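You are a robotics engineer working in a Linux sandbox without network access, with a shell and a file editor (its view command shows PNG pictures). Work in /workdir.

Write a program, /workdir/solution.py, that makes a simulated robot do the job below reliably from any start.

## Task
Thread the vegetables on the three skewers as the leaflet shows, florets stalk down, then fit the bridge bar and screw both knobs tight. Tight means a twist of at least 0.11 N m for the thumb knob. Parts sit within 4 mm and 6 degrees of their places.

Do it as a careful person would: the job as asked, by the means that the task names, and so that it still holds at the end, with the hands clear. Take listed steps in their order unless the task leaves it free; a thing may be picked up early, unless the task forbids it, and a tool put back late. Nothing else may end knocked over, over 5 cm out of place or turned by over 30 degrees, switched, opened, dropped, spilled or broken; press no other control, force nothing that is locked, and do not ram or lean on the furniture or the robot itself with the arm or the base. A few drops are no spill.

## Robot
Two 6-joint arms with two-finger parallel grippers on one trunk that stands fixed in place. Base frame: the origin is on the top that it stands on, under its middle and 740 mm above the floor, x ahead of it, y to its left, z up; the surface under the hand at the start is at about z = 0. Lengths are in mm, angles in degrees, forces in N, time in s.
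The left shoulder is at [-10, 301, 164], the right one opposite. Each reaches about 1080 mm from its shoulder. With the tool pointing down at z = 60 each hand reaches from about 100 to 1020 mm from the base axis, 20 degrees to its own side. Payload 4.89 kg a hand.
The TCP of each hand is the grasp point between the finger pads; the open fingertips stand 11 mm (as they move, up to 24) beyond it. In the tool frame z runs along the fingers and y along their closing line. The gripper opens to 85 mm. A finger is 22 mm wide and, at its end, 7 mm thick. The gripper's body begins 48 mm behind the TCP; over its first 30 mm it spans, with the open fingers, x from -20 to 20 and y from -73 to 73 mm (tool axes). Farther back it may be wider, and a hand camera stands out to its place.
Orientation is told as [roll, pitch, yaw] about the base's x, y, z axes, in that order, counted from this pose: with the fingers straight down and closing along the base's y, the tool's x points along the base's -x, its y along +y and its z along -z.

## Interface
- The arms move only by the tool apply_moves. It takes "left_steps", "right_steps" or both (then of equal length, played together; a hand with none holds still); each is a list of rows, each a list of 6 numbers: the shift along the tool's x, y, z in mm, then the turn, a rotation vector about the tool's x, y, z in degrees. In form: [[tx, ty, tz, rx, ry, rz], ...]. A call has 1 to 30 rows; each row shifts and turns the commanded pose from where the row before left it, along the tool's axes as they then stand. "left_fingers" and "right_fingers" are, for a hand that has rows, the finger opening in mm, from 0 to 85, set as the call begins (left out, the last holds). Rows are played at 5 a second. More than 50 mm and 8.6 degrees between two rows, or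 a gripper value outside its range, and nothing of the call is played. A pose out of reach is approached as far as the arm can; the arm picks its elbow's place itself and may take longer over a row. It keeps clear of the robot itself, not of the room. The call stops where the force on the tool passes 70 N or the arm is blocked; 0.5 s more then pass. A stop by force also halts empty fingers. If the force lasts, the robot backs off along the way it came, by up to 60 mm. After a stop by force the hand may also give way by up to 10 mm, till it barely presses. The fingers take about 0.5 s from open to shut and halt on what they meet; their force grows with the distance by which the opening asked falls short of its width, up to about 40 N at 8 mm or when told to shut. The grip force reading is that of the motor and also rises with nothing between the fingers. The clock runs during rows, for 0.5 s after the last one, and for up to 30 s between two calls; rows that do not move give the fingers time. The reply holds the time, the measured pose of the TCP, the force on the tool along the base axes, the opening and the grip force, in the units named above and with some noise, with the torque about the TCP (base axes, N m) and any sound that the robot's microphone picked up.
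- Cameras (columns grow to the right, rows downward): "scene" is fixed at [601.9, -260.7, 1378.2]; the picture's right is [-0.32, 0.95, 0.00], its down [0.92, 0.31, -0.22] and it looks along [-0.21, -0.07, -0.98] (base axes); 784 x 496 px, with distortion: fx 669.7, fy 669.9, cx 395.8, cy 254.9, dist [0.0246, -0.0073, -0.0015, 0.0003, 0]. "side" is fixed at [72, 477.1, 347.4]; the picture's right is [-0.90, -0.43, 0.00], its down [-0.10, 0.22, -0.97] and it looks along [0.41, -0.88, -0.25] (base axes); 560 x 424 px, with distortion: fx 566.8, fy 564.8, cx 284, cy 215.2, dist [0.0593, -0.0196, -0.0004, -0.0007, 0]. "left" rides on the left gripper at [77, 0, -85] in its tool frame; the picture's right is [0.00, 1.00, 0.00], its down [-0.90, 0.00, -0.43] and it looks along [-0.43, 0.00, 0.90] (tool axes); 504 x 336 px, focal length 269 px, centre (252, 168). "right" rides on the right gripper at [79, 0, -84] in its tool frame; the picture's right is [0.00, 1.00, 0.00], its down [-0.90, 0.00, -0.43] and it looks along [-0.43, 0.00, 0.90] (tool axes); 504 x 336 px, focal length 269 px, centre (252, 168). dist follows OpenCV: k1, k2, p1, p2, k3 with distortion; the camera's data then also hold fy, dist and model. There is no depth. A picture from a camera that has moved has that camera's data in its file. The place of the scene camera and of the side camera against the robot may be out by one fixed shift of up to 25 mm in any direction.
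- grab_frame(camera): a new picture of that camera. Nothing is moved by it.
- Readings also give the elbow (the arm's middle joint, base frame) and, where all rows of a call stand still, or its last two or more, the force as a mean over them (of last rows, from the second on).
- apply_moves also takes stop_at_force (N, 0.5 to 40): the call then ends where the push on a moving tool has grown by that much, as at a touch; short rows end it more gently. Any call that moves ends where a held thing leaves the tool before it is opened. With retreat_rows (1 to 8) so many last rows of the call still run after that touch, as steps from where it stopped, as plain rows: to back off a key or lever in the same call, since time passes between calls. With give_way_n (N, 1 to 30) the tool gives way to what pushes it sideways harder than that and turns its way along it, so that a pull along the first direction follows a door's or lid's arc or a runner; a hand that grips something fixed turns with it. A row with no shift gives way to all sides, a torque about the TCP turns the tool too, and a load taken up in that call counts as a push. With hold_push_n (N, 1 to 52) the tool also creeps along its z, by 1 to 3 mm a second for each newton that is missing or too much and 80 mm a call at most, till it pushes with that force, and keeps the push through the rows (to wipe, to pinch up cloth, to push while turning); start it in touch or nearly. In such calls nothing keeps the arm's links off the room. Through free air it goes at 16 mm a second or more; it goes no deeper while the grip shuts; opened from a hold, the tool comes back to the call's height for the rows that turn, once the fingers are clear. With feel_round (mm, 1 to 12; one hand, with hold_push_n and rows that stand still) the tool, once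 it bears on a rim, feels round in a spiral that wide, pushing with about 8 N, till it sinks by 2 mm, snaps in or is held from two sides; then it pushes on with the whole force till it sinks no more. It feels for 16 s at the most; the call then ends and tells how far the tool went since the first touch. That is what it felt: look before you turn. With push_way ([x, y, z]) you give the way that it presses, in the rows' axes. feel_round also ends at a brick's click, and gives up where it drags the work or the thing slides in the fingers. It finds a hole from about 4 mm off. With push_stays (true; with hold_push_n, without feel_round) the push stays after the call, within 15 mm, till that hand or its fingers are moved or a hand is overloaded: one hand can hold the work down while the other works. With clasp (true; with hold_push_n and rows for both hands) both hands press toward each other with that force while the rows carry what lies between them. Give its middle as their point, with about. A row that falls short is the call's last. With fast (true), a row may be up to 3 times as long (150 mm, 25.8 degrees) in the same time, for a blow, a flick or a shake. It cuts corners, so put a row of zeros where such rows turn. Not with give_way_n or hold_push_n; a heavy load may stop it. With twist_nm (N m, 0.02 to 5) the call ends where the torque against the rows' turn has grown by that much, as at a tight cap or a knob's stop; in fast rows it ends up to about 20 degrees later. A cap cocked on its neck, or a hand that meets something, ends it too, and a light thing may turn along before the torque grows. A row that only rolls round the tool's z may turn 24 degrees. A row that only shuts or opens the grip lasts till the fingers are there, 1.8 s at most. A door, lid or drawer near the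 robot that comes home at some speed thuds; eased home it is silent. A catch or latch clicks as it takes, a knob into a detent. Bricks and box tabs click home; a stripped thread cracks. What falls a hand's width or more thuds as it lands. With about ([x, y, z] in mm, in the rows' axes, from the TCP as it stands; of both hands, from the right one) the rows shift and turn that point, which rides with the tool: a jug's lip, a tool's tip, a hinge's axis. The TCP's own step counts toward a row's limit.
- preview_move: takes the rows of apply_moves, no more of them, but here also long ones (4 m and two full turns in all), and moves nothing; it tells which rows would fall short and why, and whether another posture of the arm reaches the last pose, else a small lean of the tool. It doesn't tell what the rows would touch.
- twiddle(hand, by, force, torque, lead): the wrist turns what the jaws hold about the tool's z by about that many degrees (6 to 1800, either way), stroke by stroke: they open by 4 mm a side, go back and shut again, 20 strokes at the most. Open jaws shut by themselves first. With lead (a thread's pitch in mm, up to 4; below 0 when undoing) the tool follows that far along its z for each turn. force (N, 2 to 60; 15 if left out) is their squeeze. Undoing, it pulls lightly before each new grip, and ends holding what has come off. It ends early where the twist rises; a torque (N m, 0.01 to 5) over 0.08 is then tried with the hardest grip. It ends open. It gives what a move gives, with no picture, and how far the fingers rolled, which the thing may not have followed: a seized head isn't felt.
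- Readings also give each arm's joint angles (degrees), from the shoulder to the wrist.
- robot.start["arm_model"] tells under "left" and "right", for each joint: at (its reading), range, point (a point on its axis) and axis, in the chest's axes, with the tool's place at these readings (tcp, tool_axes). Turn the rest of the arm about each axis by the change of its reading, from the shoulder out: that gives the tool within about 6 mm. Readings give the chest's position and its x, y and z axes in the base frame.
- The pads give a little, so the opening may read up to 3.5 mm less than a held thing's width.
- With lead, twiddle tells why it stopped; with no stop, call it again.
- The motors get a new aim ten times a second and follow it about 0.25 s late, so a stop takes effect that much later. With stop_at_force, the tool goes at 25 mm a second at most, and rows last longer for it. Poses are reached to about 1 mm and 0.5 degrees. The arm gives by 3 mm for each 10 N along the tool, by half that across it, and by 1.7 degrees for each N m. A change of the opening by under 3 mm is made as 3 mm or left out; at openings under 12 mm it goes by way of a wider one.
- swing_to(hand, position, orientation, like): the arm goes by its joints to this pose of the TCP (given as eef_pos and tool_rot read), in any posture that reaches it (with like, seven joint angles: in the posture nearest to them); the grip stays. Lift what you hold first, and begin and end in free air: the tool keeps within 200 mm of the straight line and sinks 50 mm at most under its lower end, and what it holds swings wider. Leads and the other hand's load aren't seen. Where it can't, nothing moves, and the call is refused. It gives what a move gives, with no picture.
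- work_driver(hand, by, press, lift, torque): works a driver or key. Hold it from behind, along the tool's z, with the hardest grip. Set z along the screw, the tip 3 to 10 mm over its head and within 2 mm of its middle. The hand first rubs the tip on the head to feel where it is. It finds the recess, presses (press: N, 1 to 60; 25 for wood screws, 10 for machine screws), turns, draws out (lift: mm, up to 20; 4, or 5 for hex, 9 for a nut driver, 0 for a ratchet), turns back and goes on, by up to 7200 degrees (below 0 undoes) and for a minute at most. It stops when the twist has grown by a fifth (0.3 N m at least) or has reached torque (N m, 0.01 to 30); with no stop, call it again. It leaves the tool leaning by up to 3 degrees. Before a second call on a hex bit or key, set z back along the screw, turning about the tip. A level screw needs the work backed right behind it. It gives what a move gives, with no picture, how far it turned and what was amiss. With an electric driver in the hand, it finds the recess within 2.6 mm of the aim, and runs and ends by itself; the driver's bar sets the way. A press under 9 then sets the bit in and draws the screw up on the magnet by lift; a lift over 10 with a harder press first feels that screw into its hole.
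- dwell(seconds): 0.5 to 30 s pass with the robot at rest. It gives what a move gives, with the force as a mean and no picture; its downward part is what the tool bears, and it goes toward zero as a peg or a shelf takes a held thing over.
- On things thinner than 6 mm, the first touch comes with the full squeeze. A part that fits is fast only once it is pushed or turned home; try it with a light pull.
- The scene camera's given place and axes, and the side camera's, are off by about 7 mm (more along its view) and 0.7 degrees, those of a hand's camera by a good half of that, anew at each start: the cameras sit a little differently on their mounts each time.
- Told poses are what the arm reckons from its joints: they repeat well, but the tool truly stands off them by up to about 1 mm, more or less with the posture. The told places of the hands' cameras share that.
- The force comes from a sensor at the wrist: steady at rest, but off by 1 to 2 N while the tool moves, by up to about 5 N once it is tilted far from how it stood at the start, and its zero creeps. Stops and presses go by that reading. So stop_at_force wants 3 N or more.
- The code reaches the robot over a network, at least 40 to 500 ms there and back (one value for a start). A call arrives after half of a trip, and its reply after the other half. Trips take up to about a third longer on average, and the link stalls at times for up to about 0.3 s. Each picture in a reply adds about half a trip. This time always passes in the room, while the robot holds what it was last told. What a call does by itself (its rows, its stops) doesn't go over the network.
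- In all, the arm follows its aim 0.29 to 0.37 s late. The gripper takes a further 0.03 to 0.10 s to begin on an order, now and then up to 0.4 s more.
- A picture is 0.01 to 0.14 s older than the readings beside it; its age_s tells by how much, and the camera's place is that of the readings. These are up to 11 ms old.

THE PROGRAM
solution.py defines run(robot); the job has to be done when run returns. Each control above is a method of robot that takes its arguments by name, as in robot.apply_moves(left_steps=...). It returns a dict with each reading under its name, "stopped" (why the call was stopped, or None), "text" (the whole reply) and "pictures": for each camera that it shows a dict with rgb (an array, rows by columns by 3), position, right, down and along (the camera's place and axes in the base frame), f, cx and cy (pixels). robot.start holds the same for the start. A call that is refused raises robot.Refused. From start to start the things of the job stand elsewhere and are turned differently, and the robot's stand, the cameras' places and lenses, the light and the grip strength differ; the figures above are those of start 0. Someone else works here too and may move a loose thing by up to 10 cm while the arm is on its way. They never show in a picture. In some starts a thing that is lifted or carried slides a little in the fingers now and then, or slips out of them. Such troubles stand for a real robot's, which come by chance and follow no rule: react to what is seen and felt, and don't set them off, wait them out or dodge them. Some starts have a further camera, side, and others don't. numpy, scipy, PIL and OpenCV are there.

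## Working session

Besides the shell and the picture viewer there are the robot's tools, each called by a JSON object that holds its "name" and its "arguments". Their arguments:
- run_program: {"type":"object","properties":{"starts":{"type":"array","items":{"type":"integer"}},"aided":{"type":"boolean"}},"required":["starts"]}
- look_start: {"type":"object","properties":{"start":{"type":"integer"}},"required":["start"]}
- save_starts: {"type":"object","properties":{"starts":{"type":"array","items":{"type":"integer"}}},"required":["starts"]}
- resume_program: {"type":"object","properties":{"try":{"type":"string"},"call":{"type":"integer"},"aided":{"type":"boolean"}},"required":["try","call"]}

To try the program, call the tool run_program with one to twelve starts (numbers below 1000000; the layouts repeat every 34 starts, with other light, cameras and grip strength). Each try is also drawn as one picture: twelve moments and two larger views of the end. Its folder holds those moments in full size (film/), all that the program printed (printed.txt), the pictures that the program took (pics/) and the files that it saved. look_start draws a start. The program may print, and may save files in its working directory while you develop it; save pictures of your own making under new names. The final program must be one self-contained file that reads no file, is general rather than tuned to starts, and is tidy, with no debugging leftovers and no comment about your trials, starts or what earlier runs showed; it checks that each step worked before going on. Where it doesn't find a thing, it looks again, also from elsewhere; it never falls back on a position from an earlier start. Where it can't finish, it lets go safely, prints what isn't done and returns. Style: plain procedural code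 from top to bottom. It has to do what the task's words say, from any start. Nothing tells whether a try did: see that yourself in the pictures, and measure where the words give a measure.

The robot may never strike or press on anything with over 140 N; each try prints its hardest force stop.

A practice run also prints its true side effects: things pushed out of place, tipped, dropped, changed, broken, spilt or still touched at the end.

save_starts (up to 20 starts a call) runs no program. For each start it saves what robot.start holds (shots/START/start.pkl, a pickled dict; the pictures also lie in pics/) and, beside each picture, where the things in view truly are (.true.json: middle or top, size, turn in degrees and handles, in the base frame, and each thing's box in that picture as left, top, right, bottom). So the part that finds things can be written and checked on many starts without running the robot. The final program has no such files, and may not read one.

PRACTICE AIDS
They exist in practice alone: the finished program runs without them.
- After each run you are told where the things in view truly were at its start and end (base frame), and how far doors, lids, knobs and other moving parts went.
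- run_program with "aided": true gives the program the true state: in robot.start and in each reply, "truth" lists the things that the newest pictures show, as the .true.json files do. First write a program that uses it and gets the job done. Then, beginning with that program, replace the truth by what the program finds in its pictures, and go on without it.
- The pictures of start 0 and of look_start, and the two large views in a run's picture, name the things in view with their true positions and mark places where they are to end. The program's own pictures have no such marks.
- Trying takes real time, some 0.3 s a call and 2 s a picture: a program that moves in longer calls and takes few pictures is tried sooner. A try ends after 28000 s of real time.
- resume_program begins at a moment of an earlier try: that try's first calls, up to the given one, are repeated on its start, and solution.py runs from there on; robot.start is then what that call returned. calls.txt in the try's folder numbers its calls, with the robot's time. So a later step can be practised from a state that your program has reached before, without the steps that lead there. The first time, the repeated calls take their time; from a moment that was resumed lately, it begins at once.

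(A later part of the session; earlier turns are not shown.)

{"name": "run_program", "arguments": {"starts": [47,64,40,58,59,49], "aided": true}}

```text
start 47: the program ran to its end; ended at 3259 s after 2296 calls; force stops 0; side effects: none; picture: runs/042_start47/film.png
truly, at the start (base frame, mm): roasting stand middle [368.0, -540.0, 62.0], turned -90.0 degrees; corn cob round middle [184.0, -210.0, 17.0], turned 146.0 degrees; pepper square middle [147.0, -608.0, 6.0], turned 156.0 degrees; courgette round middle [223.0, -358.0, 18.0], turned -135.0 degrees; cored floret middle [389.0, -762.0, 24.0], turned -84.0 degrees; courgette round middle [218.0, -290.0, 18.0], turned -122.0 degrees; cored floret middle [100.0, -779.0, 16.0], turned -80.0 degrees; corn cob round middle [527.0, -260.0, 11.0], turned 2.0 degrees; pepper square middle [269.0, -567.0, 6.0], turned 19.0 degrees; pepper square middle [222.0, -662.0, 6.0], turned 12.0 degrees; courgette round middle [469.0, -413.0, 10.0], turned -66.0 degrees; cored floret middle [489.0, -810.0, 24.0], turned 147.0 degrees; corn cob round middle [327.0, -379.0, 16.0], turned -176.0 degrees; bridge bar middle [468.0, -565.0, 5.0], turned -87.0 degrees; thumb knob middle [231.0, -488.0, 9.0], turned -54.0 degrees; thumb knob middle [210.0, -789.0, 9.0], turned 179.0 degrees
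truly, at the end (base frame, mm): roasting stand middle [364.0, -532.0, 62.0], turned -97.0 degrees; corn cob round middle [356.0, -597.0, 91.0], turned 49.0 degrees; pepper square middle [372.0, -467.0, 44.0], turned -97.0 degrees; courgette round middle [356.0, -596.0, 38.0], turned 120.0 degrees; cored floret middle [364.0, -533.0, 52.0], turned 1.0 degrees; courgette round middle [373.0, -467.0, 60.0], turned 147.0 degrees; cored floret middle [373.0, -466.0, 86.0], turned -85.0 degrees; corn cob round middle [364.0, -532.0, 79.0], turned 81.0 degrees; pepper square middle [355.0, -598.0, 22.0], turned 85.0 degrees; pepper square middle [364.0, -532.0, 96.0], turned -98.0 degrees; courgette round middle [364.0, -533.0, 26.0], turned 33.0 degrees; cored floret middle [357.0, -597.0, 64.0], turned -122.0 degrees; corn cob round middle [372.0, -467.0, 27.0], turned -109.0 degrees; bridge bar middle [364.0, -531.0, 107.0], turned -97.0 degrees; thumb knob middle [356.0, -597.0, 120.0], turned -26.0 degrees; thumb knob middle [372.0, -466.0, 120.0], turned -79.0 degrees
Not done: left knob
real 9888 s cpu 67 s

start 64: the program ran to its end; ended at 4504 s after 3138 calls; force stops 0; side effects: none; picture: runs/042_start64/film.png
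truly, at the start (base frame, mm): roasting stand middle [372.0, -226.0, 62.0], turned -89.0 degrees; corn cob round middle [164.0, -179.0, 11.0], turned -101.0 degrees; pepper square middle [550.0, -582.0, 6.0], turned 126.0 degrees; courgette round middle [375.0, 117.0, 10.0], turned 27.0 degrees; cored floret middle [371.0, -365.0, 17.0], turned -65.0 degrees; courgette round middle [236.0, 106.0, 10.0], turned -146.0 degrees; cored floret middle [479.0, -347.0, 16.0], turned -131.0 degrees; corn cob round middle [231.0, -188.0, 11.0], turned 2.0 degrees; pepper square middle [198.0, -273.0, 6.0], turned -166.0 degrees; pepper square middle [603.0, -509.0, 6.0], turned 89.0 degrees; courgette round middle [493.0, -162.0, 10.0], turned -72.0 degrees; cored floret middle [142.0, -500.0, 16.0], turned 112.0 degrees; corn cob round middle [136.0, -64.0, 11.0], turned -77.0 degrees; bridge bar middle [466.0, -218.0, 5.0], turned -84.0 degrees; thumb knob middle [259.0, -300.0, 9.0], turned -132.0 degrees; thumb knob middle [261.0, -237.0, 9.0], turned 84.0 degrees
truly, at the end (base frame, mm): roasting stand middle [368.0, -222.0, 62.0], turned -92.0 degrees; corn cob round middle [367.0, -223.0, 79.0], turned 179.0 degrees; pepper square middle [366.0, -222.0, 95.0], turned -2.0 degrees; courgette round middle [365.0, -288.0, 38.0], turned -68.0 degrees; cored floret middle [366.0, -289.0, 64.0], turned -35.0 degrees; courgette round middle [370.0, -158.0, 60.0], turned -63.0 degrees; cored floret middle [368.0, -224.0, 52.0], turned -98.0 degrees; corn cob round middle [369.0, -156.0, 27.0], turned -96.0 degrees; pepper square middle [365.0, -289.0, 22.0], turned 178.0 degrees; pepper square middle [370.0, -157.0, 44.0], turned -92.0 degrees; courgette round middle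 [367.0, -223.0, 26.0], turned -157.0 degrees; cored floret middle [369.0, -158.0, 85.0], turned 111.0 degrees; corn cob round middle [366.0, -288.0, 91.0], turned -171.0 degrees; bridge bar middle [367.0, -221.0, 106.0], turned -92.0 degrees; thumb knob middle [365.0, -288.0, 120.0], turned -65.0 degrees; thumb knob middle [370.0, -156.0, 119.0], turned 14.0 degrees
Not done: left knob, right knob
real 13848 s cpu 94 s

start 40: the program ran to its end; ended at 828 s after 471 calls; force stops 0; side effects: none; picture: runs/042_start40/film.png
truly, at the start (base frame, mm): roasting stand middle [382.0, -125.0, 62.0], turned -85.0 degrees; corn cob round middle [114.0, -104.0, 11.0], turned 63.0 degrees; pepper square middle [462.0, -491.0, 6.0], turned 28.0 degrees; courgette round middle [623.0, 116.0, 10.0], turned 113.0 degrees; cored floret middle [466.0, -279.0, 17.0], turned 153.0 degrees; courgette round middle [280.0, 3.0, 16.0], turned -72.0 degrees; cored floret middle [261.0, -470.0, 17.0], turned 152.0 degrees; corn cob round middle [214.0, 118.0, 11.0], turned 112.0 degrees; pepper square middle [306.0, -348.0, 14.0], turned 18.0 degrees; pepper square middle [129.0, -265.0, 6.0], turned -90.0 degrees; courgette round middle [262.0, -65.0, 10.0], turned 57.0 degrees; cored floret middle [393.0, -312.0, 24.0], turned -142.0 degrees; corn cob round middle [453.0, 166.0, 18.0], turned 68.0 degrees; bridge bar middle [473.0, -128.0, 5.0], turned -87.0 degrees; thumb knob middle [282.0, -217.0, 9.0], turned 106.0 degrees; thumb knob middle [360.0, -481.0, 9.0], turned 14.0 degrees
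truly, at the end (base frame, mm): roasting stand middle [382.0, -125.0, 62.0], turned -85.0 degrees; corn cob round middle [114.0, -104.0, 11.0], turned 63.0 degrees; pepper square middle [462.0, -491.0, 6.0], turned 28.0 degrees; courgette round middle [382.0, -126.0, 26.0], turned -170.0 degrees; cored floret middle [466.0, -279.0, 17.0], turned 153.0 degrees; courgette round middle [387.0, -190.0, 38.0], turned -157.0 degrees; cored floret middle [261.0, -470.0, 17.0], turned 152.0 degrees; corn cob round middle [214.0, 118.0, 11.0], turned 112.0 degrees; pepper square middle [388.0, -191.0, 22.0], turned -79.0 degrees; pepper square middle [377.0, -58.0, 44.0], turned 96.0 degrees; courgette round middle [381.0, -124.0, 46.0], turned 157.0 degrees; cored floret middle [393.0, -312.0, 24.0], turned -142.0 degrees; corn cob round middle [376.0, -59.0, 27.0], turned -44.0 degrees; bridge bar middle [473.0, -128.0, 5.0], turned -87.0 degrees; thumb knob middle [282.0, -217.0, 9.0], turned 106.0 degrees; thumb knob middle [360.0, -481.0, 9.0], turned 14.0 degrees
Not done: courgette in layer 3 of the left skewer, corn in layer 3 of the middle skewer, floret in layer 3 of the right skewer, floret in layer 4 of the left skewer, pepper in layer 4 of the middle skewer, corn in layer 4 of the right skewer, bridge bar, left knob, right knob
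real 704 s cpu 70 s

start 58: the program ran to its end; ended at 1480 s after 708 calls; force stops 0; side effects: none; picture: runs/042_start58/film.png
truly, at the start (base frame, mm): roasting stand middle [368.0, -140.0, 62.0], turned -90.0 degrees; corn cob round middle [260.0, -91.0, 11.0], turned 47.0 degrees; pepper square middle [181.0, -373.0, 6.0], turned 12.0 degrees; courgette round middle [188.0, 167.0, 10.0], turned 20.0 degrees; cored floret middle [215.0, -197.0, 16.0], turned 69.0 degrees; courgette round middle [565.0, 132.0, 10.0], turned 78.0 degrees; cored floret middle [300.0, -366.0, 24.0], turned -138.0 degrees; corn cob round middle [256.0, 82.0, 19.0], turned -100.0 degrees; pepper square middle [408.0, -473.0, 6.0], turned 2.0 degrees; pepper square middle [453.0, -136.0, 6.0], turned -98.0 degrees; courgette round middle [267.0, -14.0, 14.0], turned -149.0 degrees; cored floret middle [508.0, -411.0, 24.0], turned -167.0 degrees; corn cob round middle [458.0, 240.0, 11.0], turned -120.0 degrees; bridge bar middle [492.0, -144.0, 5.0], turned -93.0 degrees; thumb knob middle [189.0, -114.0, 9.0], turned -175.0 degrees; thumb knob middle [100.0, -54.0, 9.0], turned -76.0 degrees
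truly, at the end (base frame, mm): roasting stand middle [364.0, -139.0, 62.0], turned -90.0 degrees; corn cob round middle [364.0, -73.0, 27.0], turned -50.0 degrees; pepper square middle [365.0, -73.0, 44.0], turned 91.0 degrees; courgette round middle [363.0, -205.0, 38.0], turned -70.0 degrees; cored floret middle [363.0, -139.0, 52.0], turned 3.0 degrees; courgette round middle [364.0, -73.0, 60.0], turned 173.0 degrees; cored floret middle [363.0, -205.0, 64.0], turned 84.0 degrees; corn cob round middle [363.0, -138.0, 79.0], turned 14.0 degrees; pepper square middle [362.0, -139.0, 96.0], turned 90.0 degrees; pepper square middle [362.0, -204.0, 22.0], turned 0.0 degrees; courgette round middle [363.0, -139.0, 26.0], turned 107.0 degrees; cored floret middle [364.0, -73.0, 86.0], turned -82.0 degrees; corn cob round middle [363.0, -205.0, 91.0], turned 154.0 degrees; bridge bar middle [363.0, -139.0, 107.0], turned 90.0 degrees; thumb knob middle [364.0, -73.0, 120.0], turned 167.0 degrees; thumb knob middle [363.0, -205.0, 120.0], turned 110.0 degrees
Done: all threaded, the bar is on and both knobs are tight.
real 2776 s cpu 57 s

start 59: the program ran to its end; ended at 1855 s after 917 calls; force stops 0; side effects: none; picture: runs/042_start59/film.png
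truly, at the start (base frame, mm): roasting stand middle [331.0, -138.0, 62.0], turned -81.0 degrees; corn cob round middle [144.0, 25.0, 11.0], turned 40.0 degrees; pepper square middle [290.0, -488.0, 6.0], turned 29.0 degrees; courgette round middle [309.0, 157.0, 18.0], turned 92.0 degrees; cored floret middle [494.0, -240.0, 16.0], turned 132.0 degrees; courgette round middle [446.0, -30.0, 10.0], turned -124.0 degrees; cored floret middle [142.0, -259.0, 16.0], turned -65.0 degrees; corn cob round middle [494.0, 53.0, 19.0], turned 8.0 degrees; pepper square middle [557.0, -432.0, 6.0], turned -172.0 degrees; pepper square middle [286.0, -345.0, 14.0], turned 0.0 degrees; courgette round middle [217.0, -145.0, 10.0], turned 88.0 degrees; cored floret middle [406.0, -404.0, 24.0], turned -8.0 degrees; corn cob round middle [223.0, -54.0, 11.0], turned 96.0 degrees; bridge bar middle [465.0, -166.0, 5.0], turned -95.0 degrees; thumb knob middle [153.0, 115.0, 9.0], turned 15.0 degrees; thumb knob middle [555.0, -487.0, 9.0], turned -76.0 degrees
truly, at the end (base frame, mm): roasting stand middle [325.0, -141.0, 62.0], turned -81.0 degrees; corn cob round middle [324.0, -141.0, 79.0], turned -47.0 degrees; pepper square middle [314.0, -76.0, 44.0], turned 100.0 degrees; courgette round middle [315.0, -77.0, 60.0], turned 14.0 degrees; cored floret middle [324.0, -142.0, 52.0], turned 57.0 degrees; courgette round middle [336.0, -206.0, 38.0], turned -30.0 degrees; cored floret middle [335.0, -207.0, 64.0], turned 30.0 degrees; corn cob round middle [334.0, -206.0, 91.0], turned -76.0 degrees; pepper square middle [324.0, -141.0, 96.0], turned -134.0 degrees; pepper square middle [334.0, -207.0, 22.0], turned -82.0 degrees; courgette round middle [325.0, -142.0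, 26.0], turned 24.0 degrees; cored floret middle [315.0, -76.0, 86.0], turned -89.0 degrees; corn cob round middle [315.0, -77.0, 27.0], turned 21.0 degrees; bridge bar middle [324.0, -141.0, 107.0], turned -81.0 degrees; thumb knob middle [335.0, -207.0, 120.0], turned -165.0 degrees; thumb knob middle [315.0, -76.0, 120.0], turned -65.0 degrees
Done: all threaded, the bar is on and both knobs are tight.
real 3944 s cpu 70 s

start 49: the program ran to its end; ended at 1388 s after 727 calls; force stops 0; side effects: none; picture: runs/042_start49/film.png
truly, at the start (base frame, mm): roasting stand middle [331.0, -119.0, 62.0], turned -90.0 degrees; corn cob round middle [333.0, 106.0, 19.0], turned 141.0 degrees; pepper square middle [207.0, -36.0, 6.0], turned -175.0 degrees; courgette round middle [168.0, 155.0, 10.0], turned 63.0 degrees; cored floret middle [420.0, -352.0, 24.0], turned 134.0 degrees; courgette round middle [347.0, 228.0, 10.0], turned 163.0 degrees; cored floret middle [302.0, -308.0, 24.0], turned -35.0 degrees; corn cob round middle [419.0, 244.0, 11.0], turned -170.0 degrees; pepper square middle [199.0, -134.0, 6.0], turned 36.0 degrees; pepper square middle [161.0, -344.0, 6.0], turned -80.0 degrees; courgette round middle [501.0, 56.0, 15.0], turned 84.0 degrees; cored floret middle [605.0, -474.0, 16.0], turned 129.0 degrees; corn cob round middle [482.0, 178.0, 15.0], turned 91.0 degrees; bridge bar middle [447.0, -160.0, 5.0], turned -78.0 degrees; thumb knob middle [250.0, 248.0, 9.0], turned 24.0 degrees; thumb knob middle [172.0, 26.0, 9.0], turned -169.0 degrees
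truly, at the end (base frame, mm): roasting stand middle [328.0, -118.0, 62.0], turned -90.0 degrees; corn cob round middle [328.0, -52.0, 27.0], turned 27.0 degrees; pepper square middle [328.0, -52.0, 44.0], turned -2.0 degrees; courgette round middle [327.0, -184.0, 38.0], turned -22.0 degrees; cored floret middle [327.0, -185.0, 64.0], turned 50.0 degrees; courgette round middle [328.0, -53.0, 60.0], turned -106.0 degrees; cored floret middle [328.0, -119.0, 52.0], turned -113.0 degrees; corn cob round middle [328.0, -184.0, 91.0], turned 108.0 degrees; pepper square middle [327.0, -184.0, 22.0], turned -91.0 degrees; pepper square middle [328.0, -119.0, 96.0], turned 90.0 degrees; courgette round middle [328.0, -118.0, 26.0], turned -8.0 degrees; cored floret middle [328.0, -53.0, 86.0], turned 70.0 degrees; corn cob round middle [327.0, -119.0, 79.0], turned -169.0 degrees; bridge bar middle [328.0, -119.0, 107.0], turned -90.0 degrees; thumb knob middle [328.0, -184.0, 120.0], turned 76.0 degrees; thumb knob middle [328.0, -52.0, 120.0], turned 36.0 degrees
Done: all threaded, the bar is on and both knobs are tight.
real 2946 s cpu 55 s
```

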